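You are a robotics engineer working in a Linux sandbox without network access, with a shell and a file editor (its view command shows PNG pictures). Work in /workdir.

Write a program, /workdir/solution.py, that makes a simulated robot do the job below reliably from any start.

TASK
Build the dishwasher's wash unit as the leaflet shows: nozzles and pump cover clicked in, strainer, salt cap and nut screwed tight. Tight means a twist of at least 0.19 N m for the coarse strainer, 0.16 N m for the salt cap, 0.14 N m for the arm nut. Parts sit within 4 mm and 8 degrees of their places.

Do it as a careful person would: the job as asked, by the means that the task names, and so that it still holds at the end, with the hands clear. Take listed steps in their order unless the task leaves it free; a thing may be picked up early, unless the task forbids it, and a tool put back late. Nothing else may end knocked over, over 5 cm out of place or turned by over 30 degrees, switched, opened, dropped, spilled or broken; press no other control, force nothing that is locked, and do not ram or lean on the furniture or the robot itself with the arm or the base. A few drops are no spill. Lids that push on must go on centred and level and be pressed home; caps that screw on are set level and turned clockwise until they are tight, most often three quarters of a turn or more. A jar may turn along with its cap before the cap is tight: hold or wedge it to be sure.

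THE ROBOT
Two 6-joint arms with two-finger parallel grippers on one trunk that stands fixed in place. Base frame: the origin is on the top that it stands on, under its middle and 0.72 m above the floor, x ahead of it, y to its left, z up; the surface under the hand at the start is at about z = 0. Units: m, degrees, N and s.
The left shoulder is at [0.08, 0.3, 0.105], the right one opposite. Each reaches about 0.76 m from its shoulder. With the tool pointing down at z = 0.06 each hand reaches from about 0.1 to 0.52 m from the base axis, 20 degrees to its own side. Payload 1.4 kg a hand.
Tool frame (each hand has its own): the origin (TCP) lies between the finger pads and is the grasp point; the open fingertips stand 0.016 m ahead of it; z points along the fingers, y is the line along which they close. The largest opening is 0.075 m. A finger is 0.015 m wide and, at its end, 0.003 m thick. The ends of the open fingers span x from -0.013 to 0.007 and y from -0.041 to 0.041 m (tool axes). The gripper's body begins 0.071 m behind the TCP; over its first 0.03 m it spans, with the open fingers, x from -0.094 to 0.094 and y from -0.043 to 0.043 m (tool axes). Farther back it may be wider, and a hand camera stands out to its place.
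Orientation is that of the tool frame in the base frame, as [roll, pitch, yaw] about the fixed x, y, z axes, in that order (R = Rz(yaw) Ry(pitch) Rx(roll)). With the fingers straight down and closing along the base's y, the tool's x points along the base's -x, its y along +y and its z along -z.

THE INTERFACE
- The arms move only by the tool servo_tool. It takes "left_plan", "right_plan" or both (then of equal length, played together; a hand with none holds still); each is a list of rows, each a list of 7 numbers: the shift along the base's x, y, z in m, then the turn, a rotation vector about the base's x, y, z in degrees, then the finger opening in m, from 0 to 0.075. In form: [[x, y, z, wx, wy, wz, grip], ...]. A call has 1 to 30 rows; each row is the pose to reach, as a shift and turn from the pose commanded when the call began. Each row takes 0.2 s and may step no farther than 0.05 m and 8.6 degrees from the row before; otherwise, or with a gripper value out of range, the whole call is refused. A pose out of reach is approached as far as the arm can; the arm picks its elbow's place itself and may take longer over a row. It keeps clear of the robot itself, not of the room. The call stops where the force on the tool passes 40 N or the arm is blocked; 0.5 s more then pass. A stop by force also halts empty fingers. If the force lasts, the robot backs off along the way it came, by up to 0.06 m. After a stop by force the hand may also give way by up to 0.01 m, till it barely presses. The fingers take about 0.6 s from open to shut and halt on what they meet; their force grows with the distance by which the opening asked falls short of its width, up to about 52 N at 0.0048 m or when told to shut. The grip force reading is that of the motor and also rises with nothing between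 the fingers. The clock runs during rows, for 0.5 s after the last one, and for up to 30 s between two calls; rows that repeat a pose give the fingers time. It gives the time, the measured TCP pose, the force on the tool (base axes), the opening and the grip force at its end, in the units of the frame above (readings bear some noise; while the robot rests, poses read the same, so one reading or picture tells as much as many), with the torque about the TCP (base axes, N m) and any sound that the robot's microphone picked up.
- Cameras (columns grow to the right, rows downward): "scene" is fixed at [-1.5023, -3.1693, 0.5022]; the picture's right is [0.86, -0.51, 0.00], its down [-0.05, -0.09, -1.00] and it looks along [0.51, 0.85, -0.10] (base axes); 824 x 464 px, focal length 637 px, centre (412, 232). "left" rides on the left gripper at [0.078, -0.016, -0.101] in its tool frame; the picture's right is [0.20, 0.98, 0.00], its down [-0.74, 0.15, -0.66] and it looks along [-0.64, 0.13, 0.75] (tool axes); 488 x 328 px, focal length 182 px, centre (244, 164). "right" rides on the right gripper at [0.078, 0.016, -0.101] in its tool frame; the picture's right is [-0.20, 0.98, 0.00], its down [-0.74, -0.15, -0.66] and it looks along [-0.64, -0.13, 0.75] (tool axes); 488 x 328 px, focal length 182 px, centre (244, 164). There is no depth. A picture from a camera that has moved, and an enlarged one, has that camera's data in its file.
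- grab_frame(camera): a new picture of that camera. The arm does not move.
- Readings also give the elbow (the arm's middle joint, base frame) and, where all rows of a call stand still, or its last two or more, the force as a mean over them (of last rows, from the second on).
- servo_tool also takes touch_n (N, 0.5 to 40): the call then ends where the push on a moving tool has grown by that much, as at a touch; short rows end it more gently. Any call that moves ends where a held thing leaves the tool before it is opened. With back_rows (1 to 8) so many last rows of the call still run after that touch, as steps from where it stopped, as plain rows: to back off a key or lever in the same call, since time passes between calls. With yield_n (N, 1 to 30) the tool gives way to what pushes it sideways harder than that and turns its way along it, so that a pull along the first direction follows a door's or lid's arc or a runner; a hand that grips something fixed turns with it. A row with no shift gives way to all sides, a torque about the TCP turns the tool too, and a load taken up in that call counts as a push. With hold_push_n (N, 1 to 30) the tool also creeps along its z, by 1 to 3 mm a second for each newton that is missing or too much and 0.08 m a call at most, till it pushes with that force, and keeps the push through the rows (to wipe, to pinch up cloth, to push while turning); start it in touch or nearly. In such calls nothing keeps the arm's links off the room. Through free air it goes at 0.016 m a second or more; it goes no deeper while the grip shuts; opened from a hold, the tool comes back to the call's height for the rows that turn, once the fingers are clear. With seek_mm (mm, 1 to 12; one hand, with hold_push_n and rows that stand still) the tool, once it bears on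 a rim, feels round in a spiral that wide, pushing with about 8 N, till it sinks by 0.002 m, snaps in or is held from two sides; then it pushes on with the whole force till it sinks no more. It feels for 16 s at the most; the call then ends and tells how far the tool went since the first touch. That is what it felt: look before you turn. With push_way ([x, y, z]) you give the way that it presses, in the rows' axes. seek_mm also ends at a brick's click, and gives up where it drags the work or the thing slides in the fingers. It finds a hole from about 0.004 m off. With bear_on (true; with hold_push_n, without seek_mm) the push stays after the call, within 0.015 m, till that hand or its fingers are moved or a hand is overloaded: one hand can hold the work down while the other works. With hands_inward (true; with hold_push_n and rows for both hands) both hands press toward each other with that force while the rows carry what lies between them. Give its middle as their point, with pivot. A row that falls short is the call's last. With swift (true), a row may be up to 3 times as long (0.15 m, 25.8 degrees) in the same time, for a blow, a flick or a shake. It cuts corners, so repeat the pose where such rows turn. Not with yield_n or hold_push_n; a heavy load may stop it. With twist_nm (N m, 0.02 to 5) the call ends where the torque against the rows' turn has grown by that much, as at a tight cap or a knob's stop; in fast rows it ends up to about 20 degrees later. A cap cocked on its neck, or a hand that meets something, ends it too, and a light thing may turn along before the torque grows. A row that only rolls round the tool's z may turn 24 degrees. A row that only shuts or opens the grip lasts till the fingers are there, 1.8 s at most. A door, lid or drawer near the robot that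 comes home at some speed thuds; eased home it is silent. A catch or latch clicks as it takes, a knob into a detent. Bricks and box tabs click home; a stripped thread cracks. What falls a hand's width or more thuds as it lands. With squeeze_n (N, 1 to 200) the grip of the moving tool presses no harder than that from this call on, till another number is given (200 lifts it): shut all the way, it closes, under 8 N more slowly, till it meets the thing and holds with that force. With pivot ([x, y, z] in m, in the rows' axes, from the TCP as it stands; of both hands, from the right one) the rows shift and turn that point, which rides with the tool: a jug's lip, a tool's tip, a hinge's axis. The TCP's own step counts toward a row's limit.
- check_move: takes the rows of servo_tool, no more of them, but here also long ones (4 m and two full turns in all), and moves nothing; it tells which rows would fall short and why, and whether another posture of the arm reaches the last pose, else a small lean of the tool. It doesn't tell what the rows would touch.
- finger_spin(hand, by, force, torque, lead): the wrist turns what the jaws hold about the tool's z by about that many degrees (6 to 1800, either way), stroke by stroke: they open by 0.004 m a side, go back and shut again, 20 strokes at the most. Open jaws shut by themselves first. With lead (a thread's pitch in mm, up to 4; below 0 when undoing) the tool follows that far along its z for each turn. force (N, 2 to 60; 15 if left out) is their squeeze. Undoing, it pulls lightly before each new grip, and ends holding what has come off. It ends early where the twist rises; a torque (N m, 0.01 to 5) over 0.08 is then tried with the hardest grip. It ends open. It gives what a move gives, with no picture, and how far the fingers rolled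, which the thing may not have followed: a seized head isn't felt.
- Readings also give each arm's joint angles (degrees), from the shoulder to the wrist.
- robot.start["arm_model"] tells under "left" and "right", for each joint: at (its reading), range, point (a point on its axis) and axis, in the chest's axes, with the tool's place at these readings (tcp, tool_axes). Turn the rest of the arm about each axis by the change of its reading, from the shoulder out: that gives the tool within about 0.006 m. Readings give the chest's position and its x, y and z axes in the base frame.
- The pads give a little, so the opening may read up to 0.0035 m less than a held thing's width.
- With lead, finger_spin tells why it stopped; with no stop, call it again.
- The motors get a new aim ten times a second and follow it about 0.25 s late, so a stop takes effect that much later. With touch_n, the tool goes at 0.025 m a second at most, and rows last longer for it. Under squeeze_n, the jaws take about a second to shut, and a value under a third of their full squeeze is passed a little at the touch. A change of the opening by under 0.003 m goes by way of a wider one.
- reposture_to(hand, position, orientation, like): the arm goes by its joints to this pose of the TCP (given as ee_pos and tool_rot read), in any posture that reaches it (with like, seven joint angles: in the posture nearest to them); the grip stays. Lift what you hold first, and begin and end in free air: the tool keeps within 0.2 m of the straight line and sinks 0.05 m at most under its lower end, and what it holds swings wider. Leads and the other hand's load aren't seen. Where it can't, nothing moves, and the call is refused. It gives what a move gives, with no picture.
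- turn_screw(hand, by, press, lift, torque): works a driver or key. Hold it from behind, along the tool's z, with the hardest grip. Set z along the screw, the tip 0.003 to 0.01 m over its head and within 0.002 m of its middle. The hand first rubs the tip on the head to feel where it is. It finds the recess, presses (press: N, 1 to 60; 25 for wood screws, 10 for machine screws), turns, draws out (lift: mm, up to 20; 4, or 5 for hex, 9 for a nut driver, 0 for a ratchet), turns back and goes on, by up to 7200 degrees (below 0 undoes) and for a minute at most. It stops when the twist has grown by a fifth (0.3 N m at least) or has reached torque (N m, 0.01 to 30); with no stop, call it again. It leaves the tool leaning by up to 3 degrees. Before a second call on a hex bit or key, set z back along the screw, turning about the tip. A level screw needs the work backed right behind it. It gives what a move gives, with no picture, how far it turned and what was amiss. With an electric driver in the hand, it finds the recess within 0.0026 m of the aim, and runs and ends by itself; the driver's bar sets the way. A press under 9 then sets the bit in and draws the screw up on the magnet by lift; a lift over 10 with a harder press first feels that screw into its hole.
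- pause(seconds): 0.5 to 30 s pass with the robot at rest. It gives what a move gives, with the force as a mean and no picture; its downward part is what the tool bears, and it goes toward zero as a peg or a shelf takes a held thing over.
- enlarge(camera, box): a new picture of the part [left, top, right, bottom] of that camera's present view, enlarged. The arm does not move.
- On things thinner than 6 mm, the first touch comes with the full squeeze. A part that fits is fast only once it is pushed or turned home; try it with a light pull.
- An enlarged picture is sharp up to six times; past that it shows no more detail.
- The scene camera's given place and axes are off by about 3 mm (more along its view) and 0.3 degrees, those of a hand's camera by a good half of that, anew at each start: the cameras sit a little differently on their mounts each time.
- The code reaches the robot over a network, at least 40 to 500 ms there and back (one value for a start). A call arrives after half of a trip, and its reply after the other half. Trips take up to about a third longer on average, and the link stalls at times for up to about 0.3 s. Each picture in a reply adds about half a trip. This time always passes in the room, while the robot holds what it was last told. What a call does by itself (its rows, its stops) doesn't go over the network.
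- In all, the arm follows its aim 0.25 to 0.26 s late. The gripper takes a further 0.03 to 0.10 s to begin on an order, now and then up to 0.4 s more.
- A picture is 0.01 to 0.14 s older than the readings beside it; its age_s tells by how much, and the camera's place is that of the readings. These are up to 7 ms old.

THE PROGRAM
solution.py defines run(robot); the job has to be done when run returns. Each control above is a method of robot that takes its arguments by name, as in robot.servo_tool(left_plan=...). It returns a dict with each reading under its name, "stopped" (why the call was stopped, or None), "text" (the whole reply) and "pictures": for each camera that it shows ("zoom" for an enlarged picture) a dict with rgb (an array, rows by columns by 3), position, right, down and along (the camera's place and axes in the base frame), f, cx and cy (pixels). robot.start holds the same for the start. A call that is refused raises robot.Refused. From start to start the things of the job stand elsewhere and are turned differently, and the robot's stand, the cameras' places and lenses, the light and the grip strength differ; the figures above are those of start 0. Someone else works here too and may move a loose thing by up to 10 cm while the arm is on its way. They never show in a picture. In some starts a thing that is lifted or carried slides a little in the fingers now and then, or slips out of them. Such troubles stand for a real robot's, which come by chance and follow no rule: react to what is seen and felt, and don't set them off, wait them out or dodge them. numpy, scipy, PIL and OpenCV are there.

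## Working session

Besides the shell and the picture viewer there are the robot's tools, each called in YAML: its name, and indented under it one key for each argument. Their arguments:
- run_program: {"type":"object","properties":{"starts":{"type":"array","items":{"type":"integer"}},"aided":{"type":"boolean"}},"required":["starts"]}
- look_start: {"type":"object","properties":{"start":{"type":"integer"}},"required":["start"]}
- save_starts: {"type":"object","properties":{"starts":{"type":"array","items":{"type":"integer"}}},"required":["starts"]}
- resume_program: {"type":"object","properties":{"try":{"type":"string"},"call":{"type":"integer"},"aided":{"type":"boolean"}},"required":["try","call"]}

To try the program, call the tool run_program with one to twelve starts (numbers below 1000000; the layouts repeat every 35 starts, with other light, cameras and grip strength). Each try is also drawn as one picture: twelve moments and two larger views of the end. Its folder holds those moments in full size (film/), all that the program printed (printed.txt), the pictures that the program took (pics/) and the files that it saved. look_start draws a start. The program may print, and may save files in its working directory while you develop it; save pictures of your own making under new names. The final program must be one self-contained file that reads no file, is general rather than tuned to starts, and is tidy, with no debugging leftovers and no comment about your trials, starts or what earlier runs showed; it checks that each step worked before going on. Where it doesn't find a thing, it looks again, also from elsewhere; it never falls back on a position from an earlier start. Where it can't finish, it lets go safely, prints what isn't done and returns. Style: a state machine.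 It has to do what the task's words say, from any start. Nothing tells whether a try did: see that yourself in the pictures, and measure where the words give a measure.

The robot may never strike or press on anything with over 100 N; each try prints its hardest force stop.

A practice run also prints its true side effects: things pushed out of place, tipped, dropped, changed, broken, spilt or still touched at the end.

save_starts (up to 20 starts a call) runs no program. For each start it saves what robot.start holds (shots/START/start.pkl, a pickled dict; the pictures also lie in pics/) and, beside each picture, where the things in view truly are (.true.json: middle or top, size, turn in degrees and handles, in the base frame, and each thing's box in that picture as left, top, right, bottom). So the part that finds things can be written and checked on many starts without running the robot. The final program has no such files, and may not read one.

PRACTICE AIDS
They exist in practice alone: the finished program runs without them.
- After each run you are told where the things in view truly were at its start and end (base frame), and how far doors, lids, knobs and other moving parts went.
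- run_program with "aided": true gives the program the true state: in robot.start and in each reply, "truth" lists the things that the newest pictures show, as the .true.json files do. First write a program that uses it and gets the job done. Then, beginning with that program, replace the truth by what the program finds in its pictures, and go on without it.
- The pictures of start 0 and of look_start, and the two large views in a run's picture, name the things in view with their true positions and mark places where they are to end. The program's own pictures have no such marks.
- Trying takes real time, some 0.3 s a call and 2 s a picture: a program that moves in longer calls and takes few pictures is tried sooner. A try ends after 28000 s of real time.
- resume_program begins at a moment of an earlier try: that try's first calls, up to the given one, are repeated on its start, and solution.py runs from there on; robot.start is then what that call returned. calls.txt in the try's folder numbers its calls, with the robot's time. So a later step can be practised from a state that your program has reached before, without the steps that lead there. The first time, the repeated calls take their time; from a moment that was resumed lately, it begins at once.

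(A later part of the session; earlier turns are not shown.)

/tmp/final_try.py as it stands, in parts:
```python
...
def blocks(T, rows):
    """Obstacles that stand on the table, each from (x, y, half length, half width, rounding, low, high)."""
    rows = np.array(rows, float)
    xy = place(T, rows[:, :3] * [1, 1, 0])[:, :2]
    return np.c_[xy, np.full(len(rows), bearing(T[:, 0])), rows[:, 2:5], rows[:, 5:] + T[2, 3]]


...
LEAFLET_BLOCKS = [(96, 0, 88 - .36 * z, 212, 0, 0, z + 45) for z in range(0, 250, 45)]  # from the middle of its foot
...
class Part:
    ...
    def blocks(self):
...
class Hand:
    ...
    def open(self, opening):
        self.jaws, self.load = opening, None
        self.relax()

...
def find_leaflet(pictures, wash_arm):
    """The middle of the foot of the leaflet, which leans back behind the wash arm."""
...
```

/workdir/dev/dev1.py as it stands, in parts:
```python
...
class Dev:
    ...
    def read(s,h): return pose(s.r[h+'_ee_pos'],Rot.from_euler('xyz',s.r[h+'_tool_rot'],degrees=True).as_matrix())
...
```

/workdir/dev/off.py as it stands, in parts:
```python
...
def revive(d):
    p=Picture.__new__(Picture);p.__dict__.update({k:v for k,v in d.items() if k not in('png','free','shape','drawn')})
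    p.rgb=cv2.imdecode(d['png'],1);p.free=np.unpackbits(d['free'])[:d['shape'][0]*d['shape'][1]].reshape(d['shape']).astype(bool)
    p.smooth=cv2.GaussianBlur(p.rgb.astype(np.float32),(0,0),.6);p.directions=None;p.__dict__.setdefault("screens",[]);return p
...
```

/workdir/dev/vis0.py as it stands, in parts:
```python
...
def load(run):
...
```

```bash
cd /workdir && cat src/g_find.py; cat /tmp/lf1.py; cat dev/off.py
```

```text
# ---------------------------------------------------------------- finding things

CELL, FAR = 4., 560.
MAP = np.stack(np.meshgrid(np.arange(-60, 720, CELL), np.arange(-820, 820, CELL), [0.], indexing='ij'), -1)[:, :, 0]
USUAL_WOOD = np.array([.35, -.43, 4.8])
COLOURS = {  # by redness, blueness and brightness against the table's wood
    'blue': lambda r, b, v: (b > .58) & (r > -.9),
    'green': lambda r, b, v: (r < -.42) & (b < .15),
    'red': lambda r, b, v: (r > .33) & (b > -.13),
    'orange': lambda r, b, v: (r > .2) & (b < -.13),
    'yellow': lambda r, b, v: (r + b < -.27) & (b < -.1) & (abs(r + .14) < .26),
    'grey': lambda r, b, v: (b - r > .27) & (b < .58) & (r > -.5),
    'black': lambda r, b, v: COLOURS['grey'](r, b, v) & (v < -.1) | (v < -1.05) & (abs(r) < .3) & (abs(b - .2) < .35),
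    'jet': lambda r, b, v: COLOURS['black'](r, b, v) & (v < -.35),
    'white': lambda r, b, v: COLOURS['grey'](r, b, v) & (v > -.15),
    'mesh': lambda r, b, v: COLOURS['grey'](r, b, v) & (v < .3) | (b - r > .13) & (abs(b) < .4) & (abs(v + .7) < .5),
}
LOOKALIKES = [(IMPELLER, WASHER), (SLEEVE, STRAINER, PILLAR, NUT), (COVER, RING), (CHECK_VALVE, DRIVE)]
AXES = np.array([rot(2, around) @ rot(1, tilt) @ UP for tilt in np.arange(0, 181, 22.5)
                 for around in np.linspace(0, 360, max(1, round(16 * np.sin(tilt * RAD))), endpoint=False)])
NOZZLE_BOARD = [Slab(box(95, 125), 0, 8, levels=[8]), Slab(box(80, 42, 0, -65), 8, 20, levels=[20], skin=1.5),
                *[Slab(box(75, 3, 0, y), 8, 16, levels=[16]) for y in (11, 29)],
                *[bore(x, y, 4.5, 21, 12, 8) for x in (-60, -20, 20, 60) for y in (-40, -90)]]
SUMP_BOARD = [Slab(box(105, 125), 0, 8, levels=[8]), Slab(box(16, 16, 72, -88), 8, 24, levels=[24], step=3.)]


def in_reach(points):
    return (points[..., 0] > -40) & (np.minimum(*(norm((points - base)[..., :2]) for base in BASE.values())) < 660)


def shades(picture):
    return cv2.transform(np.log(picture.smooth + 8), np.array([[1, -1, 0], [0, -1, 1], [1 / 3] * 3]))


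def wood_shade(picture, otherwise=USUAL_WOOD):
    """The shade of the table in a whole picture."""
    pixels = np.argwhere(picture.free[::3, ::3]) * 3
    values = shades(picture)[tuple(pixels[in_reach(picture.at_height(pixels[:, ::-1], 0))].T)]
    warm = values[values[:, 0] - values[:, 1] > .45]
    return np.median(warm, 0) if len(warm) > 1000 else otherwise


def coloured(picture, colour):
    return COLOURS[colour](*cv2.split(shades(picture) - np.float32(picture.wood))) & picture.free


def from_above(picture, image, z):
    """An image of a picture's, laid on the map at a height; zero where the map is not seen."""
    Q = place(inv(picture.pose), MAP + z * UP)
    u = np.where(Q[..., 2:] > 20, picture.project(Q), -9).astype(np.float32)
    return cv2.remap((image * picture.free).astype(np.float32), u, None, cv2.INTER_LINEAR)


def best_place(layers, stencils, region):
    """Slides and turns stencils over layers of the map; the pose in a region where they agree most."""
    options = []
    for yaw in np.arange(0, 180, 3):
        score = region * sum(cv2.filter2D(layer, -1, stencil, borderType=cv2.BORDER_CONSTANT)
                             for layer, stencil in zip(layers, stencils(yaw)))
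        options.append((score.max(), pose(MAP.reshape(-1, 3)[score.argmax()], rot(2, yaw))))
    return max(options, key=lambda option: option[0])[1]


def on_stencil(corners, yaw):
    return np.round((np.array(corners) @ rot(2, yaw)[:2, :2].T / CELL + 55)[:, ::-1] * 16).astype(np.int32)


def grey_patch(pictures, corners, z):
    """Where a flat grey thing of this outline best stands out from the wood."""
    def stencils(yaw):
        inside = cv2.fillPoly(np.zeros((111, 111), np.float32), [on_stencil(corners, yaw)], 1, 8, 4)
        rim = cv2.dilate(inside, np.ones((11, 11))) - inside
        return [inside / inside.sum() - rim / rim.sum()]
    grey = sum(from_above(picture, 2. * coloured(picture, 'grey') - 1, z) for picture in pictures)
    return best_place([np.clip(grey, -1, 1)], stencils, in_reach(MAP))


def clearest(pictures, shapes, T, count):
    """The pictures that show the most edges of a thing at T."""
    return sorted(pictures, key=lambda picture: -len(picture.edges(shapes, T)[0]))[:count]


def either_way(pictures, shapes, T, sigmas):
    """Fits a thing at T and half a turn from it; the better of the two."""
    pictures, fits = clearest(pictures, shapes, T, 3), []
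    for half_turn in 0, 180:
        found, _ = fit(pictures, shapes, T @ pose(R=rot(2, half_turn)), spread(sigmas))
        fits.append(fit(pictures, shapes, found, spread(np.multiply(sigmas, .4))))
    return max(fits, key=lambda found: found[1])


def find_plate(picture):
    """The sump plate in one picture, however far off the camera's pose is."""
    return either_way([picture], PLATE, grey_patch([picture], rounded(135, 88, 25), DECK), (7, 7, 12, 3, 3, 3))


def find_wash_arm(pictures):
    """The loose wash arm. Its holes also fit when one off, and as pictures differ a little, each has its own say."""
    patch, shapes = pose(12 * UP) @ grey_patch(pictures, ARM_OUTLINE, 22), WASH_ARM.shapes
    pictures, options = clearest(pictures, shapes, patch, 3), []
    for shift in 0, -38, 38:
        T, _ = either_way(pictures, shapes, patch @ pose([shift, 0, 0]), (8, 6, 8, .1, 2.5, 2))
        fits = [fit([picture], shapes, T, spread((5, 5, 4, .2, 1, 1.5))) for picture in pictures]
        counts = [len(picture.edges(shapes, T)[0]) + 1 for picture in pictures]
        options.append((fits[0][0], np.average([found for _, found in fits], weights=counts)))
    return max(options, key=lambda option: option[1])


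def find_leaflet(pictures, wash_arm):
    """The middle of the foot of the leaflet, which leans back behind the wash arm."""
    leaning, page = pose(R=rot(1, -70)), [Slab(box(140, 210, 140), -1, 0, levels=[0], step=12.)]
    guesses = pose(wash_arm[:3, 3] * [1, 1, 0] + [(x, y, 0) for x in (75, 100, 125, 150) for y in (0, -50, 50)])
    pictures, level = clearest(pictures, page, guesses[3] @ leaning, 6), np.kron(np.eye(2), leaning[:3, :3])
    covariance = level.T @ spread((13, 22, 2.5, .5, 1, 2.5)) @ level
    fits = [fit(pictures[k % 6:] + pictures[:k % 6], page, guesses[k // 3] @ leaning, covariance) for k in range(36)]
    T, _ = max(fits, key=lambda entry: entry[1])
    return pose(T[:3, 3] - T[:3, 0] * T[2, 3] / T[2, 0], rot(2, bearing(T[:, 1]) - 90))


def find_board(pictures, shapes, parts):
    """A wooden board on the wooden table amid these parts, by its edges on the map."""
    corners, near = shapes[0].corners[::2, :2], np.median([part.middle for part in parts], 0)

    def stencils(yaw):
        layers = np.zeros((2, 111, 111), np.float32)
        points = on_stencil(corners, yaw)
        for k in range(4):
            for layer, wave in zip(layers, (np.cos, np.sin)):
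                cv2.line(layer, points[k], points[k - 1], float(wave(2 * (yaw + 90 * k) * RAD)), 1, 8, 4)
        return layers

    layers, views = 0, .5
    for picture in pictures:
        seen = cv2.erode(from_above(picture, ~coloured(picture, 'grey'), 6), np.ones((5, 5))) > .99
        brightness = from_above(picture, shades(picture)[..., 2], 6)
        gy, gx = cv2.Sobel(brightness, -1, 1, 0), cv2.Sobel(brightness, -1, 0, 1)
        layers = layers + np.array([gx * gx - gy * gy, 2 * gx * gy]) * seen / (gx * gx + gy * gy + .1)
        views = views + seen
    layers = [cv2.GaussianBlur(np.float32(layer / views), (0, 0), 1) for layer in layers]
    T = best_place(layers, stencils, norm(MAP - near) < 220)
    T, found = either_way(pictures, shapes, T, (4, 4, 1.5, .4, .4, 1.5))
    fixed, ways = spread((.5, .5, .5, .05, .05, .2)), T @ pose(R=rot(2, np.array([0, 180])))
    return max(ways, key=lambda way: fit(pictures, shapes[1:], way, fixed, False, (2, 2))[1]), found


def find_rails(pictures, parts):
    """The nozzle board by the ring and the washer, if they are among the parts and lie on its rails; else None."""
    ends = [part.at_height(16 + kind.height / 2) for kind in (RING, WASHER) for part in parts if part.kind is kind]
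    if len(ends) < 2 or abs(norm(ends[1] - ends[0]) - 90) > 8:
        return None
    T = pose(np.mean(ends, 0) * [1, 1, 0], rot(2, bearing(ends[1] - ends[0]))) @ pose([0, -20, 0])
    return fit(clearest(pictures, NOZZLE_BOARD, T, 3), NOZZLE_BOARD, T, spread((3, 3, 1.5, .4, .4, 2)))


def filled(picture, kind, distance):
    """The pixels of a kind's colour, with small gaps and all holes closed."""
    gap = int(np.clip((4 if kind is SLEEVE else 1.5) * picture.f / distance, 1, 31))
    mask = cv2.morphologyEx(coloured(picture, kind.colour).astype(np.uint8), cv2.MORPH_CLOSE, np.ones((gap, gap)))
    outlines, _ = cv2.findContours(mask, cv2.RETR_LIST, cv2.CHAIN_APPROX_SIMPLE)
    for outline in outlines:
        if cv2.contourArea(outline) < (2.5 * kind.size * picture.f / distance) ** 2:
            cv2.drawContours(mask, [outline], 0, 1, -1)
    return mask


def headlands(picture, kind, mask):
    """Places where a patch juts out by about a part of this kind."""
    flat, radius = from_above(picture, 2. * mask - 1, kind.height / 2), kind.size / 2 / CELL
    jut = cv2.GaussianBlur(flat, (0, 0), .6 * radius) - cv2.GaussianBlur(flat, (0, 0), 1.6 * radius)
    points = MAP[(jut > .6) & (jut == cv2.dilate(jut, np.ones((7, 7))))] + kind.middle
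    return points[in_reach(points) & (norm(points - picture.pose[:3, 3]) < FAR)]


def sightings(picture, kind):
    """Places where a whole picture shows a kind's colour in about its size, each with a weight."""
    _, labels, stats, middles = cv2.connectedComponentsWithStats(filled(picture, kind, 330))
    points = picture.at_height(middles[1:], kind.height / 2 + (14 if kind in (RING, WASHER) else 4))
    high = picture.at_height(middles[1:], kind.height / 2 + DECK)
    points = np.where(sideways(high, blocks(picture.calibration.plate(), PLATE_BLOCKS[:1])) < 0, high, points)
    Q = place(inv(picture.pose), points)
    areas = stats[1:, 4] * Q[:, 2] ** 3 / picture.f ** 2 / norm(Q)
    share = areas / (kind.radius * (1.3 * kind.height + 2 * kind.radius))
    keep = in_reach(points) & (share > .15) & (share < 3.5) & (stats[1:, 4] > 5) & (norm(Q) < FAR)
    merged = headlands(picture, kind, np.r_[False, ~keep][labels])
    return np.vstack([points[keep], merged]), np.r_[np.exp(-np.log(share[keep]) ** 2), np.full(len(merged), .3)]


def candidates(pictures, kind):
    """Places where several pictures agree on a sighting, the best first, each with its share of the votes."""
    seen = [sightings(picture, kind) for picture in pictures]
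    points = np.vstack([spots for spots, _ in seen])
    votes, voters = np.zeros(len(points)), np.full(len(points), 1.)
    for picture, (spots, weights) in zip(pictures, seen):
        eye = picture.pose[:3, 3]
        distance = norm(points - eye)
        weight = picture.shows(place(inv(picture.pose), points)) * (distance < FAR) * 300 / distance
        miss = norm(np.cross((points - eye)[:, None], unit(spots - eye))) / (8 + .12 * kind.size)
        votes += weight * (weights * np.exp(-miss ** 2 / 2)).max(1, initial=0)
        voters += weight
    chosen = []
    for k in np.argsort(-votes / voters):
        if votes[k] / voters[k] > .08 and all(norm(points[k] - point) > kind.size * .8 for point, _ in chosen):
            chosen.append((points[k], votes[k] / voters[k]))
    return chosen


def likeness(picture, kind, T, mask):
    """How well a part at T would explain the pixels of its colour, from 0 to 1."""
    height, width = mask.shape
    whole = picture.silhouette(pieces(kind.shapes, T), (height + 300, width + 300), -150)
    inside = whole[150:-150, 150:-150]
    around = cv2.distanceTransform(1 - inside, cv2.DIST_L2, 3) < .2 * np.sqrt(whole.sum())
    seen, mask = (inside > 0) & picture.free, mask > 0
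    return (seen & mask).sum() / max((seen | around & mask).sum(), .7 * whole.sum(), 1)


def usual(kind, T):
    """How readily a part would rest this way: upright, tipped on an edge, on its side or on its head."""
    tilt, slender = angle(T[:3, 2], UP), kind.height > 2.6 * kind.radius
    if tilt < 33:
        return 1 if tilt < 8 else .75 if slender else .95
    if slender:
        return .93 if 65 < tilt < 115 or tilt > 170 else .75
    return .55 if kind.height < kind.radius else .75


def identify(picture, kind, point, floor, depth=3):
    """The part near a point in an enlarged picture, however it lies."""
    distance = norm(point - picture.pose[:3, 3])
    mask = filled(picture, kind, distance)

    def resting(axis, pixel):
        middle = picture.at_height(pixel, floor + kind.rise(axis))
        return pose(middle, swing(UP, axis)) @ pose(-kind.middle)

    centre, solids, guesses = picture.pixel(point), pieces(kind.shapes, np.eye(4)), []
    spans = picture.pixel(point + kind.size * picture.pose[:3, :2].T) - centre
    scale = 24 / norm(spans).max()
    shift = np.c_[scale * np.eye(2), 40 - scale * centre]
    small = cv2.warpAffine(cv2.blur(np.float32(picture.free * (2. * mask - 1)), (3, 3)), shift, (81, 81))
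    astray = np.float32(.1 * ((np.indices((39, 39)) - 19.) ** 2).sum(0) * (kind.size / 24 / 25) ** 2)
    for axis in AXES[AXES[:, 2] > -.1] if kind.two_ended else AXES:
        T = resting(axis, centre)
        inside = np.float32(picture.silhouette([place(T, s) for s in solids], (43, 43), centre - 21 / scale, scale))
        rim = .5 * (cv2.dilate(inside, np.ones((5, 5))) - inside)
        scores = cv2.matchTemplate(small, (inside - rim) / max(inside.sum() + rim.sum(), 1), cv2.TM_CCORR)
        _, score, _, best = cv2.minMaxLoc(scores - astray)
        score += .5 * usual(kind, T) + .1 * (axis[2] > .99)
        guesses.append((score, axis, centre + (np.array(best) - 19) / scale))
    guesses.sort(key=lambda guess: -guess[0])
    tried, options = [], [Part(kind, pose(point), 0.)]
    for score, axis, pixel in guesses:
        if len(tried) < 5 and score > max(.7, guesses[0][0] - .22) and all(angle(axis, a) > 30 for a in tried):
            tried.append(axis)
            part = appraise(picture, kind, resting(axis, pixel), (2, 2, 2, 8, 8, .1), depth, mask)
            options.append(appraise(picture, kind, part.pose, (2, 2, 2, 4, 4, .1), depth / 2, mask, coarse=False))
    return max(options, key=lambda part: part.trust * len(picture.edges(kind.shapes, part.pose)[0]) ** .15)


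def appraise(picture, kind, guess, sigmas, depth=0, mask=None, coarse=True):
    """Fits a part near a guess, `depth` more freely along the line of sight; trust goes by edges and colour."""
    eye = picture.pose[:3, 3]
    sight = place(inv(guess), eye) - kind.middle
    slide = np.r_[depth * unit(sight), 0, 0, 0]
    T, found = fit([picture], kind.shapes, guess, spread(sigmas, kind.middle) + np.outer(slide, slide), coarse)
    mask = filled(picture, kind, norm(sight)) if mask is None else mask
    if kind.two_ended and T[2, 2] < 0:
        T = T @ about(kind.middle, rot(0, 180))
    return Part(kind, T, found * np.sqrt(likeness(picture, kind, T, mask)) * usual(kind, T), eye)
exec(open('dev/off.py').read());import time
cv2.setNumThreads(1)
out=pickle.load(open('/tmp/lf.pkl','rb'))
def find_leaflet(pictures, wash_arm):
    leaning, page = pose(R=rot(1, -70)), [Slab(box(140, 210, 140), -1, 0, levels=[0], step=12.)]
    guesses = pose(wash_arm[:3, 3] * [1, 1, 0] + [(x, y, 0) for x in (75, 105, 135) for y in (0, -50, 50)])
    pictures, level = clearest(pictures, page, guesses[3] @ leaning, 6), np.kron(np.eye(2), leaning[:3, :3])
    covariance = level.T @ spread((13, 22, 2.5, .5, 1, 2.5)) @ level
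    fits = [fit(pictures[k % 6:] + pictures[:k % 6], page, guesses[k // 2] @ leaning, covariance) for k in range(18)]
    T, found = max(fits, key=lambda entry: entry[1])
    foot = T[:3, 3] - T[:3, 0] * T[2, 3] / T[2, 0]
    return pose(foot, rot(2, bearing(T[:, 1]) - 90)),found,sum(norm((F-T)[:3,3])<8 for F,_ in fits),max([f for F,f in fits if norm((F-T)[:3,3])>15],default=0),T[2,3]
ks=sorted(out,key=lambda k:int(k.split('start')[1])%35)
for k in ks[int(sys.argv[1])*24:][:24]:
    A,P=out[k];P=[revive(p) for p in P];n=int(k.split('start')[1])%35;t=time.time()
    T,f,c,o,z=find_leaflet(P,A);r=blocks(T,LEAFLET_BLOCKS)[0,:3]-[*A[:2,3],0]
    tr={t[0]:t for t in LAY[n]};L=tr.get('wash unit leaflet')
    print(n,r.round(),'%.2f'%f,c,'%.2f'%o,'z%.0f'%z,'%.0fs'%(time.time()-t),np.round((np.array(L[1])-tr['wash arm'][1])*1e3)[:2] if L else '',flush=True)
# offline helpers: exec(open('dev/off.py').read())
import glob,pickle,sys
for _f in sorted(glob.glob('/workdir/src/[a-z]_*.py')): exec(compile(open(_f).read(),_f,'exec'))
np.set_printoptions(precision=2,suppress=True,linewidth=220)
def log(*a): print(*[np.round(x,1) if isinstance(x,np.ndarray) else '%.2f'%x if isinstance(x,(float,np.floating)) else x for x in a])
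sys.path.insert(0,'/workdir/dev')
from mos import mosaic
def revive(d):
    p=Picture.__new__(Picture);p.__dict__.update({k:v for k,v in d.items() if k not in('png','free','shape','drawn')})
    p.rgb=cv2.imdecode(d['png'],1);p.free=np.unpackbits(d['free'])[:d['shape'][0]*d['shape'][1]].reshape(d['shape']).astype(bool)
    p.smooth=cv2.GaussianBlur(p.rgb.astype(np.float32),(0,0),.6);p.directions=None;p.__dict__.setdefault("screens",[]);return p
_C={}
def pic(run,call):
    if run not in _C: _C[run]=pickle.load(open('/workdir/runs/'+run+'/pics.pkl','rb'))
    return revive([d for d in _C[run] if d['call']==call][0])
def drawn(p):
    im=p.rgb.copy()
    for U,col in zip(p.__dict__.get('drawn',[])[::-1][:3],((0,255,0),(255,0,255),(0,255,255))):
        for u in U: cv2.circle(im,(int(u[0]*16),int(u[1]*16)),10,col,-1,cv2.LINE_AA,4)
    return im
def sheet(ps,cols=3,name='a',scale=1,labels=None): mosaic([drawn(p) if hasattr(p,'rgb') else p for p in ps],cols,f'/workdir/pics/{name}.png',scale=scale,labels=labels)
LAYS=pickle.load(open('/workdir/dev/layouts.pkl','rb'))
exec(open('/workdir/dev/laytxt.py').read())
def old(n,cal):
    L=pickle.load(open(glob.glob(f'/workdir/runs/0[01][901]_start{n}')[0]+'/log.pkl','rb'))
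    ps=[Picture(list(r['pictures'].values())[0],list(r['pictures'])[0],75,cal) for k,r in L if k=='pic']
    for p in ps: p.wood=wood_shade(p)
    return ps
KN={k.name:k for k in LEAFLET}
def oldcal(n):
    cal=Calibration();cal.x,cal.P=pickle.load(open('/workdir/dev/oldcal%d.pkl'%(n%2),'rb'))[n];return cal
class Fake: start={h+k:v for h in HANDS for k,v in(('_ee_pos',[.3,0,.2]),('_tool_rot',[180,0,180]))}
_H=open('/workdir/dev/hook.py').read();_KN=KN;exec(_H[_H.index('def restore'):_H.index('_S=[]')])
def job_at(run,call,name=None):
    S=[s for s in pickle.load(open('/workdir/runs/%s/states.pkl'%run,'rb')) if s[1]['calls']>=call and name in(None,s[0])]
    j=Job(Fake);restore(j,S[0][1]);print(S[0][0],S[0][1]['calls'])
    for H in j.bench.hands:
        T=H.ordered;j.bench.link.readings.update({H.name+'_ee_pos':T[:3,3]/1e3,H.name+'_tool_rot':Rotation.from_matrix(T[:3,:3]).as_euler('xyz',degrees=True),H.name+'_opening':(H.load.kind.width if H.load else H.jaws)/1e3})
    return j
def lean(g): return angle(g[:3,2],-UP)*np.sign(g[0,2])
```

```bash
cd /workdir && export OMP_NUM_THREADS=1 && cat > /tmp/lf2.py <<'E'
exec(open('dev/off.py').read());import time
cv2.setNumThreads(1)
out=pickle.load(open('/tmp/lf.pkl','rb'))
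ks=sorted(out,key=lambda k:int(k.split('start')[1])%35)
R=[]
for k in ks[int(sys.argv[1])::4]:
    A,P=out[k];P=[revive(p) for p in P];n=int(k.split('start')[1])%35;t=time.time()
    T=find_leaflet(P,A);r=blocks(T,LEAFLET_BLOCKS)[0,:3]-[*A[:2,3],0]
    R.append('%d:%s %.0fs'%(n,r.round(),time.time()-t))
print('; '.join(R))
E
nproc; for i in 0 1 2 3; do python /tmp/lf2.py $i & done; wait
```

```text
1
1:[204. -54.  -2.] 2s; 4:[176.   2.   0.] 3s; 6:[186. -56.  -1.] 2s; 9:[177.  -0.  -1.] 2s; 12:[174.  23.   1.] 3s; 14:[207.  14.   0.] 3s; 17:[164.  46.   1.] 2s; 20:[161.  -1.  -1.] 2s; 23:[179.  13.   1.] 3s; 26:[170.  31.  -3.] 3s; 29:[164. -42.  -4.] 3s; 32:[169.  17.   1.] 2s
0:[169. -11.   2.] 3s; 3:[174.  14.   4.] 2s; 6:[183. -60.  -1.] 3s; 9:[176.  -3.  -1.] 3s; 11:[174. -33.   3.] 3s; 14:[205.  13.   0.] 3s; 16:[177.  10.   2.] 3s; 19:[170. -37.  -4.] 2s; 23:[172.  14.   1.] 3s; 26:[171.  32.  -2.] 3s; 28:[172.   9.   3.] 2s; 32:[166.  18.   1.] 3s
2:[173.  14.   1.] 3s; 5:[163. -18.  -4.] 2s; 8:[163.  -7.  -4.] 2s; 11:[173. -34.   3.] 3s; 13:[191. -88.   3.] 3s; 16:[176.   9.   2.] 3s; 18:[181. -47.   3.] 3s; 22:[167.  -8.  -2.] 3s; 25:[224.   3.  -3.] 3s; 27:[205.  -7.  -3.] 3s; 31:[201. -11.  -1.] 3s; 34:[185. -21.  -2.] 2s
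2:[169.  16.   2.] 3s; 4:[177.   1.   0.] 3s; 7:[168.  33.   1.] 2s; 10:[161.  35.   2.] 3s; 12:[177.  26.   1.] 3s; 15:[169.  -3.  -2.] 3s; 17:[174.  43.  -0.] 3s; 21:[160. -19.   2.] 2s; 24:[241.  -5.  -3.] 3s; 27:[203.  -1.  -3.] 3s; 30:[187.  32.  -4.] 2s; 33:[168.  -4.  -1.] 2s
```

```bash
cd /workdir && cat src/j_job.py
```

```text
# ---------------------------------------------------------------- the job

SQUEEZE, FULL_SQUEEZE = 42, 200
TIGHT, FIRM = .5, .35  # N m: the twist aimed at, and the least that is accepted
PRESSING = 14  # N: more than it takes to click a part in
HIGHER = 2  # a part that has not clicked in is gripped anew this much higher, to keep the fingertips off its seat
# In the tool's frame: where a part is tried, one after the other, and after every three from a new heading
PROBES = [(0, 0, 0), (1.4, 0, 0), (-1.4, 0, 0), (0, 0, 0), (0, 1.4, 0), (0, -1.4, 0), (-2, 0, 0), (2, 0, 0)]
WIGGLE = rot(2, np.arange(0, 720, 45)) @ [3, 0, 0]
PATIENCE = 60  # plans and recoveries for one part

State = Enum('State', 'FIND_PLATE CALIBRATE SURVEY RUMMAGE NEXT LOCATE PLAN TURN_ARM APPROACH GRIP SET_DOWN CARRY '
                      'LINE_UP INSERT PRESS ENGAGE RELEASE SCREW CHECK ALIGN RECOVER GIVE_UP PARK DONE')


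class Job:
    """The state machine. Each state is the method of that name, and returns the state that follows."""

    def __init__(self, robot):
        self.bench = Bench(robot)
        self.planner = Planner(self.bench)
        self.hand, self.task, self.trouble = self.bench.hands[0], None, None
        self.pictures, self.patience, self.last_seen = [], PATIENCE, None
        self.seat, self.sweep, self.probes, self.proofs, self.wanted_yaw = None, 0., 0, 0, None

    def run(self):
        state = State.FIND_PLATE
        state = resumed(self, state)  #dbg
        while state is not State.DONE:
            entered(self, state)  #dbg
            try:
                state = getattr(self, state.name.lower())()
            except (Trouble, ValueError) as trouble:
                self.trouble = trouble
                if isinstance(trouble, ValueError): log(_tb.format_exc()[-700:])  #dbg
                log('TROUBLE', state.name, trouble)  #dbg
                state = {State.GIVE_UP: State.PARK, State.PARK: State.DONE}.get(state, State.RECOVER)
        undone = [kind.name for kind in LEAFLET[len(self.bench.built):]]
        print(f"Not done: {', '.join(undone)} ({self.trouble})." if undone else 'The wash unit is built.')

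    @property
    def kind(self):
        return LEAFLET[len(self.bench.built)]

    def lose(self, part):
        self.last_seen, self.proofs = part.middle, 0
        self.bench.loose = [other for other in self.bench.loose if other is not part]

    # -- finding

    def find_plate(self):
        for hand in self.bench.hands:
            self.bench.park(hand)
        self.bench.find_plate()
        return State.CALIBRATE

    def calibrate(self):
        shown = [picture for hand in self.bench.free_hands() for picture in self.bench.calibrate(hand)]
        if not shown:
            raise Astray('the sump plate is not where it was')
        self.pictures = [] if self.bench.built else shown
        return State.SURVEY if self.bench.patch is None else State.NEXT

    def survey(self):
        self.bench.survey(self.pictures + self.bench.look_round(VIEWS))
        self.pictures = []
        return State.RUMMAGE if any(map(self.bench.missing, SMALL_KINDS)) else State.NEXT

    def rummage(self):
        self.bench.search_nooks()
        return State.NEXT

    def next(self):
        self.patience -= 1
        if len(self.bench.built) == len(LEAFLET):
            return State.ALIGN if self.patience > PATIENCE - 5 else State.PARK
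        if self.patience < 0:
            return State.GIVE_UP
        if self.hand.load:
            return State.CARRY if self.task.rest is None else State.SET_DOWN
        if self.last_seen is not None:
            return State.LOCATE
        if not any(part.kind is self.kind for part in self.bench.loose):
            self.trouble, self.patience = f'no {self.kind.name} is to be found', self.patience - 13
            return State.SURVEY
        return State.PLAN

    def locate(self):
        point, self.last_seen = self.last_seen, None
        self.bench.search_near(self.hand, point, self.kind)
        return State.NEXT

    def plan(self):
        self.task = self.planner.plan(self.kind)
        self.hand = self.task.hand
        log('plan', self.kind.name, self.hand.name, 'cost %.1f' % self.task.cost, 'lean %.0f' % (angle(self.task.grip[:3, 2], -UP) * np.sign(self.task.grip[0, 2])), 'hole', self.task.hole, 'rest', None if self.task.rest is None else self.task.rest[:3, 3], 'at', self.task.part.middle)  #dbg
        if (WASH_ARM, 0) in self.bench.built and self.task.cost > REGRASP and self.wanted_yaw is None:
            self.wanted_yaw = self.planner.better_yaw(self.task)
            if self.wanted_yaw is not None:
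                return State.TURN_ARM
        if self.task.cost >= UNFIT:
            self.lose(self.task.part)
            raise Trouble(f'the {self.kind.name} is out of reach')
        return State.APPROACH

    # -- picking up and putting down

    def hover_at(self, rest, options, onward):
        """Takes the hand over a part's pose as it best may; the grip chosen, and the pose as of the side chosen."""
        hand, part = self.hand, self.task.part
        poses, costs = self.planner.picking(hand, part, rest, options)
        grip, side = self.bench.best_allowed(hand, poses, hovering(poses), costs + onward[:, None], part.kind.gape)
        self.bench.go(hand, hovering(poses[grip, side]), None if hand.load else part.kind.gape)
        return options[grip], poses[grip, side] @ inv(options[grip])

    def approach(self):
        hand, part = self.hand, self.task.part
        self.task.grip, part.pose = self.hover_at(part.pose, self.task.grips, self.task.onward)
        seen = self.bench.recheck(hand, part)
        log('recheck', seen.trust, seen.middle - part.middle, 'tilt %.0f' % angle(seen.pose[:3, 2], UP), truth(self, part))  #dbg
        if seen.trust < (.55 if part.kind is WASH_ARM else LIKELY):
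            self.trouble = f'the {part.kind.name} is not where it was'
            log('TROUBLE', self.trouble, seen.trust)  #dbg
            hand.setbacks.append(hand.tool)
            self.lose(part)
            return State.NEXT
        old, new = part.pose[:3, 2], seen.pose[:3, 2]
        new = -new if part.kind.two_ended and old @ new < 0 else new
        changed = norm(seen.middle - part.middle) > 9 or angle(old, new) > 12
        R = seen.pose[:3, :3] if part.kind is WASH_ARM else swing(old, new) @ part.pose[:3, :3]
        poses = pose(seen.middle, np.array([part.pose[:3, :3], R])) @ pose(-part.kind.middle)
        planned, needed = self.bench.room(hand, part).cost(hand.name, poses @ self.task.grip, hand.balls())
        part.pose = poses[1]
        if needed > planned + 5: log('grasp got tighter', planned, needed)  #dbg
        return State.NEXT if changed or needed > planned + 5 else State.GRIP

    def close_on(self, T, squeeze, within=1., leeway=0.):
        """Slides the open hand down to T, or to within some leeway over it, and shuts it on the part."""
        hand = self.hand
        near = between(T, hovering(T), 2)[0]
        if hand.tool[2, 3] > near[2, 3] - 5:
            hand.follow([near], slackly=True)
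            hand.settle(near, 2, 4, 1)
            hand.follow([T], step=6)
        hand.settle(T, within, 1.3 * within, 2)
        hand.settle(T, 3, 3, 1)
        log('close', (hand.tool - T)[:3, 3], 'F', hand.push)  #dbg
        off = (hand.tool - T)[:3, 3]
        if norm(off - UP * np.clip(off[2], 0, leeway)) > 4.5:
            raise Trouble('the fingers met something on their way down')
        hand.shut(squeeze)

    def well_held(self):
        """Whether a small part lies deep enough in the fingers, and still stands out of them enough to go home."""
        grip = self.task.grip
        found = self.bench.look_at_load(self.hand)
        off = place(inv(self.hand.held), TIP) - place(grip, TIP)
        log('grip off', found, off[2], off @ grip[:3, 2])  #dbg
        return found < .5 or -3.3 < off[2] < 2.2 and off @ grip[:3, 2] > -2.2

    def grip(self):
        hand, part, kind = self.hand, self.task.part, self.kind
        seated = self.bench.hole_under(kind, part.pose) is not None
        lying = 45 < angle(part.pose[:3, 2], UP) < 135
        for more in 2, 1, 0:
            T = part.pose @ self.task.grip
            self.close_on(pose(UP * HIGHER * (seated and kind.clicks)) @ T, SQUEEZE, leeway=3.5 * lying)
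            log('shut', hand.opening, hand.reading('finger_force'))  #dbg
            if not hand.grips(kind):
                raise Trouble(f'the fingers missed the {kind.name}')
            hand.load, hand.held = part, pose((inv(hand.tool) @ T)[:3, 3] * [1, 0, 1]) @ inv(self.task.grip)
            if not more or seated or kind.width > 20 or self.well_held():
                break
            part.pose = pose(place(hand.carried, kind.middle) - part.middle) @ part.pose
            hand.open(kind.gape)
        self.probes, self.bench.link.clicked, hand.balked = 0, False, False
        if kind.fastens and self.at_seat() and angle(part.pose[:3, 2], UP) < 10:
            self.seat = pose(part.pose[:3, 3] * [1, 1, 0] + UP * kind.home, part.pose[:3, :3])
            if kind.clicks:
                return State.PRESS
            if self.fast():
                return State.RELEASE
        self.proofs = 0
        self.lift()
        if self.bench.look_at_load(hand) < .3:
            self.task.rest = part.pose
        return State.CARRY if self.task.rest is None else State.SET_DOWN

    def at_seat(self):
        """Whether the part in hand stands at one of the seats for it; that one is then its own."""
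        hole = self.bench.hole_under(self.kind, self.hand.carried)
        self.task.hole = self.task.hole if hole is None else hole
        return hole is not None

    def lift(self):
        """Raises the hand, and what it holds clear of its seat."""
        hand, height = self.hand, HOVER
        if hand.load and self.at_seat():
            height = max(self.kind.mouth + OVER_MOUTH - hand.carried[2, 3], 5)
        hand.follow([hand.raised(hand.tool, hand.tool[2, 3] + height)], step=10, slackly=True)

    def set_down(self):
        hand, part = self.hand, self.task.part
        cost = self.planner.picking(hand, part, self.task.rest, inv(hand.held)[None])[1].min()
        if cost > HOPELESS or isinstance(self.trouble, OutOfReach):
            self.task.rest = self.planner.any_rest(hand)
        _, rest = self.hover_at(self.task.rest, inv(hand.held)[None], np.zeros(1))
        self.bench.look_at_load(hand)
        T = rest @ inv(hand.held)
        hand.follow([pose(7 * UP) @ T], step=12)
        hand.settle(pose(5 * UP) @ T, 1, 2)
        for depth in 3, 6:
            hand.follow([pose(-depth * UP) @ T], step=2, hold=1)
            if (hand.tool - T)[2, 3] > 2.5 - depth:
                break
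        log('set down', (hand.tool - T)[:3, 3], 'F', hand.push)  #dbg
        hand.relax()
        part.pose = hand.carried
        self.let_go(part.kind)
        return State.NEXT

    def let_go(self, kind):
        self.hand.open(kind.gape)
        self.hand.follow([hovering(self.hand.tool)], step=10, slackly=True)

    # -- fitting

    def holding_at(self, foot):
        """The tool pose that holds the part in line with its seat, its foot at this height over the plate's."""
        return pose(UP * (foot - self.kind.home)) @ self.seat @ inv(self.hand.held)

    @property
    def foot(self):
        return (self.hand.carried - self.seat)[2, 3] + self.kind.home

    def carry(self):
        hand, kind = self.hand, self.kind
        seat = self.bench.seat(kind, self.task.hole)
        costs = self.planner.seating(hand, hand.load, seat, inv(hand.held)[None])[0]
        if costs.min() > max(self.task.cost + 15, 30):
            self.task.rest = self.planner.any_rest(hand)
            return State.SET_DOWN
        last, first = stroke_range(costs)
        sweeps = np.minimum((HEADINGS - last) % 360, 165) * ((HEADINGS - last) % 360 <= first - last)
        poses, over = spun(seat) @ inv(hand.held), pose(UP * (kind.mouth + OVER_MOUTH - kind.home))
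        costs += (165 - sweeps) / 40 if kind.torque else 0
        best, = self.bench.best_allowed(hand, poses, over @ poses, costs, kind.gape)
        self.seat, self.sweep = spun(seat, HEADINGS[best]), sweeps[best]
        log('carry', 'cost %.1f' % costs.min(), 'heading', HEADINGS[best], self.sweep)  #dbg
        self.bench.go(hand, self.holding_at(kind.mouth + OVER_MOUTH))
        return State.LINE_UP

    def line_up(self):
        hand, kind = self.hand, self.kind
        hand.settle(self.holding_at(kind.mouth + OVER_MOUTH), 2.5, 5, 1)
        for _ in range(4):
            self.seat[:3, 3] = self.bench.sight_seat(hand, hand.load, self.task.hole)[:3, 3]
            found = self.bench.look_at_load(hand)
            if found < .3 or angle(hand.carried[:3, 2], UP) > 10:
                self.task.rest = None if found > .3 else self.planner.any_rest(hand)
                return State.NEXT
            if norm((hand.carried - self.seat)[:2, 3]) < 6 and angle(hand.carried[:3, 2], UP) < 4:
                self.seat[:2, 3] += (hand.tool[:3, :3] @ PROBES[self.probes])[:2]
                log('sight', unit(self.seat[:3, 3] + UP * (kind.mouth - kind.home) - place(hand.tool, MOUNT[hand.name][:3, 3])) * 100)  #dbg
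                return State.INSERT
            hand.follow([self.holding_at(kind.mouth + OVER_MOUTH)], hold=1)
        raise Trouble(f'the {kind.name} cannot be lined up')

    def lower(self, foot, enough):
        """Lowers the part's foot toward a height, with a wiggle if it sticks; whether it sank far enough."""
        T = self.holding_at(foot)
        for poses in [T], [T, *pose(WIGGLE) @ T, T]:
            self.hand.follow(poses, step=3.5, hold=1)
            log('lower', foot, (self.hand.carried - self.seat)[:2, 3], self.foot, 'F', self.hand.push, 'wiggled' * (len(poses) > 1))  #dbg
            if self.foot < enough:
                return True
        return False

    def insert(self):
        hand, kind = self.hand, self.kind
        hand.balked = False
        hand.follow([self.holding_at(kind.mouth + 3.5)], step=6)
        hand.settle(self.holding_at(kind.mouth + 2.5))
        log('near', (hand.carried - self.seat)[:2, 3], self.foot, 'F', hand.push)  #dbg
        self.bench.link.clicked, end = False, kind.home + kind.pitch * kind.turns + kind.drop
        if norm((hand.carried - self.seat)[:2, 3]) > 3 or self.foot > kind.mouth + 7:
            return self.back_off()
        if not self.lower(max(kind.mouth - 6, end - 4), max(kind.mouth - 2.5, end + 3)):
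            return self.back_off()
        if kind.clicks:
            return State.PRESS
        stages = np.linspace(kind.mouth - 6, end - 2, 2 + int(kind.mouth - end) // 30)[1:]
        short = 5 + (0 if kind.torque else kind.drop + 2 * self.probes)  # a loose fit may slide the rest of the way
        if self.foot > end + 1 and not all(self.lower(foot, foot + short) for foot in stages):
            return self.back_off()
        if kind.torque:
            return State.ENGAGE
        hand.relax()
        self.proofs += 1
        return State.RELEASE

    def back_off(self):
        """Lifts a part that did not go in, to try again a little aside."""
        hand, kind = self.hand, self.kind
        hand.follow([hand.tool, self.holding_at(kind.mouth + OVER_MOUTH)], step=8, hold=1, slackly=True)
        self.probes, self.trouble = self.probes + 1, f'the {kind.name} does not go in'
        log('BACK OFF', kind.name, self.probes, self.foot, hand.push)  #dbg
        if kind.clicks and self.foot < kind.mouth + OVER_MOUTH - 8 and not hand.balked:
            self.proofs += 1 if self.bench.link.clicked else .3
            hand.relax(self.holding_at(kind.home))
            return State.RELEASE
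        if self.probes >= len(PROBES):
            self.task.rest = self.planner.any_rest(hand)
            return State.SET_DOWN
        if self.probes % 3 and not hand.balked:
            return State.LINE_UP
        hand.setbacks.append(hand.tool)
        return State.CARRY

    def fast(self):
        """Whether the part stays down under a light pull."""
        foot = self.foot
        self.hand.follow([self.holding_at(foot + 10)], step=3.5, hold=1, slackly=True)
        risen = self.foot - foot
        log('pull', risen, 'F', self.hand.push)  #dbg
        self.hand.relax(self.holding_at(foot))
        return risen < 4.5

    def press(self):
        hand, link = self.hand, self.bench.link
        for _ in range(14):
            if link.clicked or hand.push > PRESSING + self.probes / 2 or self.foot < self.kind.home - 22:
                break
            hand.follow([self.holding_at(self.foot - 7)], step=3.5, hold=1)
            log('press', (hand.carried - self.seat)[:2, 3], self.foot, 'F', hand.push)  #dbg
        hand.relax(self.holding_at(self.kind.home))
        log('eased' if link.clicked else 'unclicked', (hand.carried - self.seat)[:2, 3], self.foot, 'F', hand.push, 'tips %.1f' % place(inv(hand.held), TIP)[2], 'probe', self.probes)  #dbg
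        if not link.clicked:
            return self.back_off()
        self.proofs += 1
        return State.RELEASE

    def release(self):
        hand, part = self.hand, self.task.part
        rise = self.foot - part.kind.home if part.kind.torque else 0
        part.pose = pose(self.seat[:3, 3] + UP * rise, hand.carried[:3, :3])
        if part.kind is WASH_ARM:
            self.bench.arm_yaw = bearing(part.pose[:, 0]) - bearing(self.bench.calibration.plate()[:, 0])
        self.let_go(part.kind)
        return State.SCREW if part.kind.torque else State.CHECK

    def check(self):
        """A loose fit has to be seen in place; for a click or a tight thread, the sight need only not gainsay it."""
        part = self.task.part
        seat, seen = self.bench.sight_seated(self.hand, part, self.task.hole)
        off, tilt = (seen.pose - seat)[:3, 3], angle(seen.pose[:3, 2], UP)
        log('check', part.kind.name, seen.trust, off, 'tilt %.1f' % tilt, truth(self, part))  #dbg
        doubt = np.clip(2 / norm(unit(seen.eye - seen.middle)[:2]), 3, 6)  # a steep view tells little of heights
        home = seen.trust > (.4 if self.proofs else .6) and norm(off[:2]) < 3 and off[2] < doubt and tilt < 6
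        amiss = seen.trust > .5 and (norm(off) > doubt + 3 or tilt > 12)
        if self.proofs >= 1 + amiss - .5 * (home and off[2] < 1) if part.kind.fastens else home:
            return self.accept()
        self.trouble = f'the {part.kind.name} is not home'
        log('TROUBLE', 'check failed', part.kind.name, seen.trust, off, tilt)  #dbg
        if seen.trust > .4:
            part.pose = seen.pose
        else:
            self.lose(part)
        return State.NEXT

    def accept(self):
        self.bench.loose.remove(self.task.part)
        self.bench.built.append((self.kind, self.task.hole))
        self.bench.calibration.jolt_plate((.4, .4, .2))
        self.patience, self.proofs, self.wanted_yaw, self.trouble = PATIENCE, 0, None, None
        for hand in self.bench.hands:
            hand.setbacks = []
        return State.NEXT

    # -- screwing

    @property
    def twist(self):
        return self.hand.reading('ft_torque')[2]

    def tighten(self):
        """Winds on in small steps from where the twist rose; whether the part proved tight."""
        hand, axis = self.hand, self.seat[:3, 3]
        for _ in range(5):
            hand.follow([about(axis, rot(2, -3.5)) @ hand.tool], hold=2)
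            log('twist', self.twist)  #dbg
            if self.twist > TIGHT:
                break
        tight = self.twist > FIRM
        hand.relax()
        log('eased', self.twist)  #dbg
        return tight

    def stroke(self, start, grip, sweep, swift=False):
        """Turns the gripped part clockwise from a pose, bearing lightly on it; by how far, and whether it is tight."""
        hand, turned = self.hand, 0.
        for _ in range(4):
            angles = np.linspace(turned, sweep, 1 + int(np.ceil((sweep - turned) / STEP / (1 + swift))))[1:]
            poses = pose(-UP * (2.5 + angles[:, None] * self.kind.pitch / 360)) @ spun(start, -angles) @ grip
            stopped = hand.follow(poses, hold=1, slackly=True, twist_nm=.25, swift=swift)
            tight = stopped and self.tighten()
            turned = wrap(bearing(start[:, 0]) - bearing((hand.tool @ inv(grip))[:, 0]) - 90) + 90
            log('stroke', turned, tight, swift, (hand.tool - poses[-1])[:3, 3], 'T', self.twist, 'F', hand.push, truth(self, self.task.part))  #dbg
            if tight or not stopped or turned > sweep - STEP:
                break
        return turned, tight

    def engage(self):
        start = pose(UP * (self.foot - self.kind.home)) @ self.seat
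        self.stroke(start, inv(self.hand.held), max(self.sweep, STEP))
        return State.RELEASE

    def screw(self):
        part, kind = self.task.part, self.kind
        cost, hand, grip, first, last = self.planner.screwing(part)
        log('screwing', hand.name, cost, first, last, 'lean %.0f' % angle(grip[:3, 2], -UP))  #dbg
        if first - last < 2 * STEP:
            raise Trouble(f'there is no room to turn the {kind.name}')
        self.hand, headings = hand, np.arange(first, (first + last) / 2, -STEP)
        poses = spun(pose(part.pose[:3, 3]), headings) @ grip
        best, = self.bench.best_allowed(hand, poses, hovering(poses), (first - headings) / 10, kind.gape)
        first = headings[best]
        self.bench.go(hand, hovering(poses[best]), kind.gape)
        seat, seen = self.bench.sight_seated(hand, part, self.task.hole, part.pose[2, 3] - kind.home)
        log('on thread', seen.trust, (seen.pose - seat)[:3, 3])  #dbg
        if seen.trust < .3:
            self.lose(part)
            raise Trouble(f'the {kind.name} is not on its thread')
        self.seat = pose(seat[:3, 3])
        rise, total, stops = np.clip((seen.pose - seat)[2, 3], 0, kind.mouth - kind.home), 0, 0
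        while stops < 2:
            if total > 360 * kind.turns + 540:
                part.pose = seen.pose
                raise Trouble(f'the {kind.name} does not come tight')
            part.pose = pose(UP * rise) @ self.seat
            self.close_on(spun(part.pose, first) @ grip, FULL_SQUEEZE, 1.8)
            if not hand.grips(kind):
                raise Trouble(f'the fingers missed the {kind.name}')
            far = rise > .5 + 1.5 * (first - last) * kind.pitch / 360 and not stops
            turned, tight = self.stroke(spun(part.pose, first), grip, first - last, bool(far))
            total, rise = total + max(turned, 20), max(rise - turned * kind.pitch / 360, 0)
            stops = tight * (1 + stops * (turned < 30))
            if stops < 2:
                hand.open(kind.gape)
                back = np.linspace(first - turned, first, 2 + int(abs(turned) / STEP / 2))[1:]
                hand.follow(spun(pose(UP * rise) @ self.seat, back) @ grip, hold=2, slackly=True, swift=True)
        part.pose, self.proofs = self.seat, self.proofs + 1
        self.bench.calibration.jolt_plate((4, 4, 2.5))
        self.let_go(part.kind)
        return State.CHECK

    # -- the wash arm on its spindle

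    def turn_arm(self):
        bench = self.bench
        cost, self.hand, poses = self.planner.turning(self.wanted_yaw)
        log('turning', self.hand.name, cost, bench.arm_yaw, self.wanted_yaw, len(poses))  #dbg
        if cost > HOPELESS:
            return State.NEXT
        hand, yaw = self.hand, bench.arm_yaw
        bench.go(hand, hovering(poses[0]), WASH_ARM.gape)
        picture = hand.snap()
        picture.cover([solid for part in bench.fitted() if part.pose[2, 3] > WASH_ARM.home for solid in part.pieces()])
        T, found = bench.sight_arm([picture])
        log('arm', found, bench.arm_yaw)  #dbg
        if found < .45:
            raise Astray('the wash arm is not where it was')
        if abs(bench.arm_yaw - yaw) > 2:
            return State.TURN_ARM
        hub = T[:3, 3]
        poses = about(hub, rot(2, bench.arm_yaw - yaw)) @ pose(hub - bench.seat(WASH_ARM)[:3, 3]) @ poses
        self.close_on(poses[0], 20)
        start = hand.tool
        try:
            hand.follow(poses[1:], step=14, hold=2)
        finally:
            bench.arm_yaw += wrap(turn_of(hand.tool[:3, :3] @ start[:3, :3].T)[2])
        self.let_go(WASH_ARM)
        self.patience -= 1
        return State.TURN_ARM if abs(bench.arm_yaw - self.wanted_yaw) > 6 and self.patience > 6 else State.NEXT

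    def align(self):
        """Leaves the wash arm along the plate, as the leaflet shows it, as nearly as it can spin there."""
        yaws, now = self.planner.free_yaws(), self.bench.arm_yaw
        yaws = np.arange(yaws[0], yaws[-1] + 1)
        self.wanted_yaw = yaws[(abs(wrap(yaws, 180)) + abs(yaws - now) / 100).argmin()]
        return State.TURN_ARM if abs(wrap(now, 180)) > abs(wrap(self.wanted_yaw, 180)) + 4 else State.PARK

    # -- mishaps and the end

    def recover(self):
        hand = self.hand
        self.patience -= 1
        if self.patience < 0:
            return State.GIVE_UP
        if hand.dropped:
            part, over_seat = hand.load, self.at_seat()
            part.pose = hand.carried
            self.let_go(part.kind)
            if over_seat:
                return State.CHECK
            self.lose(part)
            return State.NEXT
        if isinstance(self.trouble, OutOfReach):
            return State.NEXT
        hand.setbacks.append(hand.tool)
        if not hand.load and hand.jaws == 0:
            hand.relax()
            hand.open(min(hand.opening + 20, FULL_OPENING))
        self.lift()
        return State.FIND_PLATE if isinstance(self.trouble, Astray) or self.bench.patch is None else State.NEXT

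    def give_up(self):
        if self.hand.load:
            self.task.rest = self.planner.any_rest(self.hand)
            self.set_down()
        return State.PARK

    def park(self):
        for hand in self.bench.hands:
            self.bench.park(hand)
        return State.DONE


def run(robot):
    cv2.setNumThreads(1)
    Job(robot).run()
```

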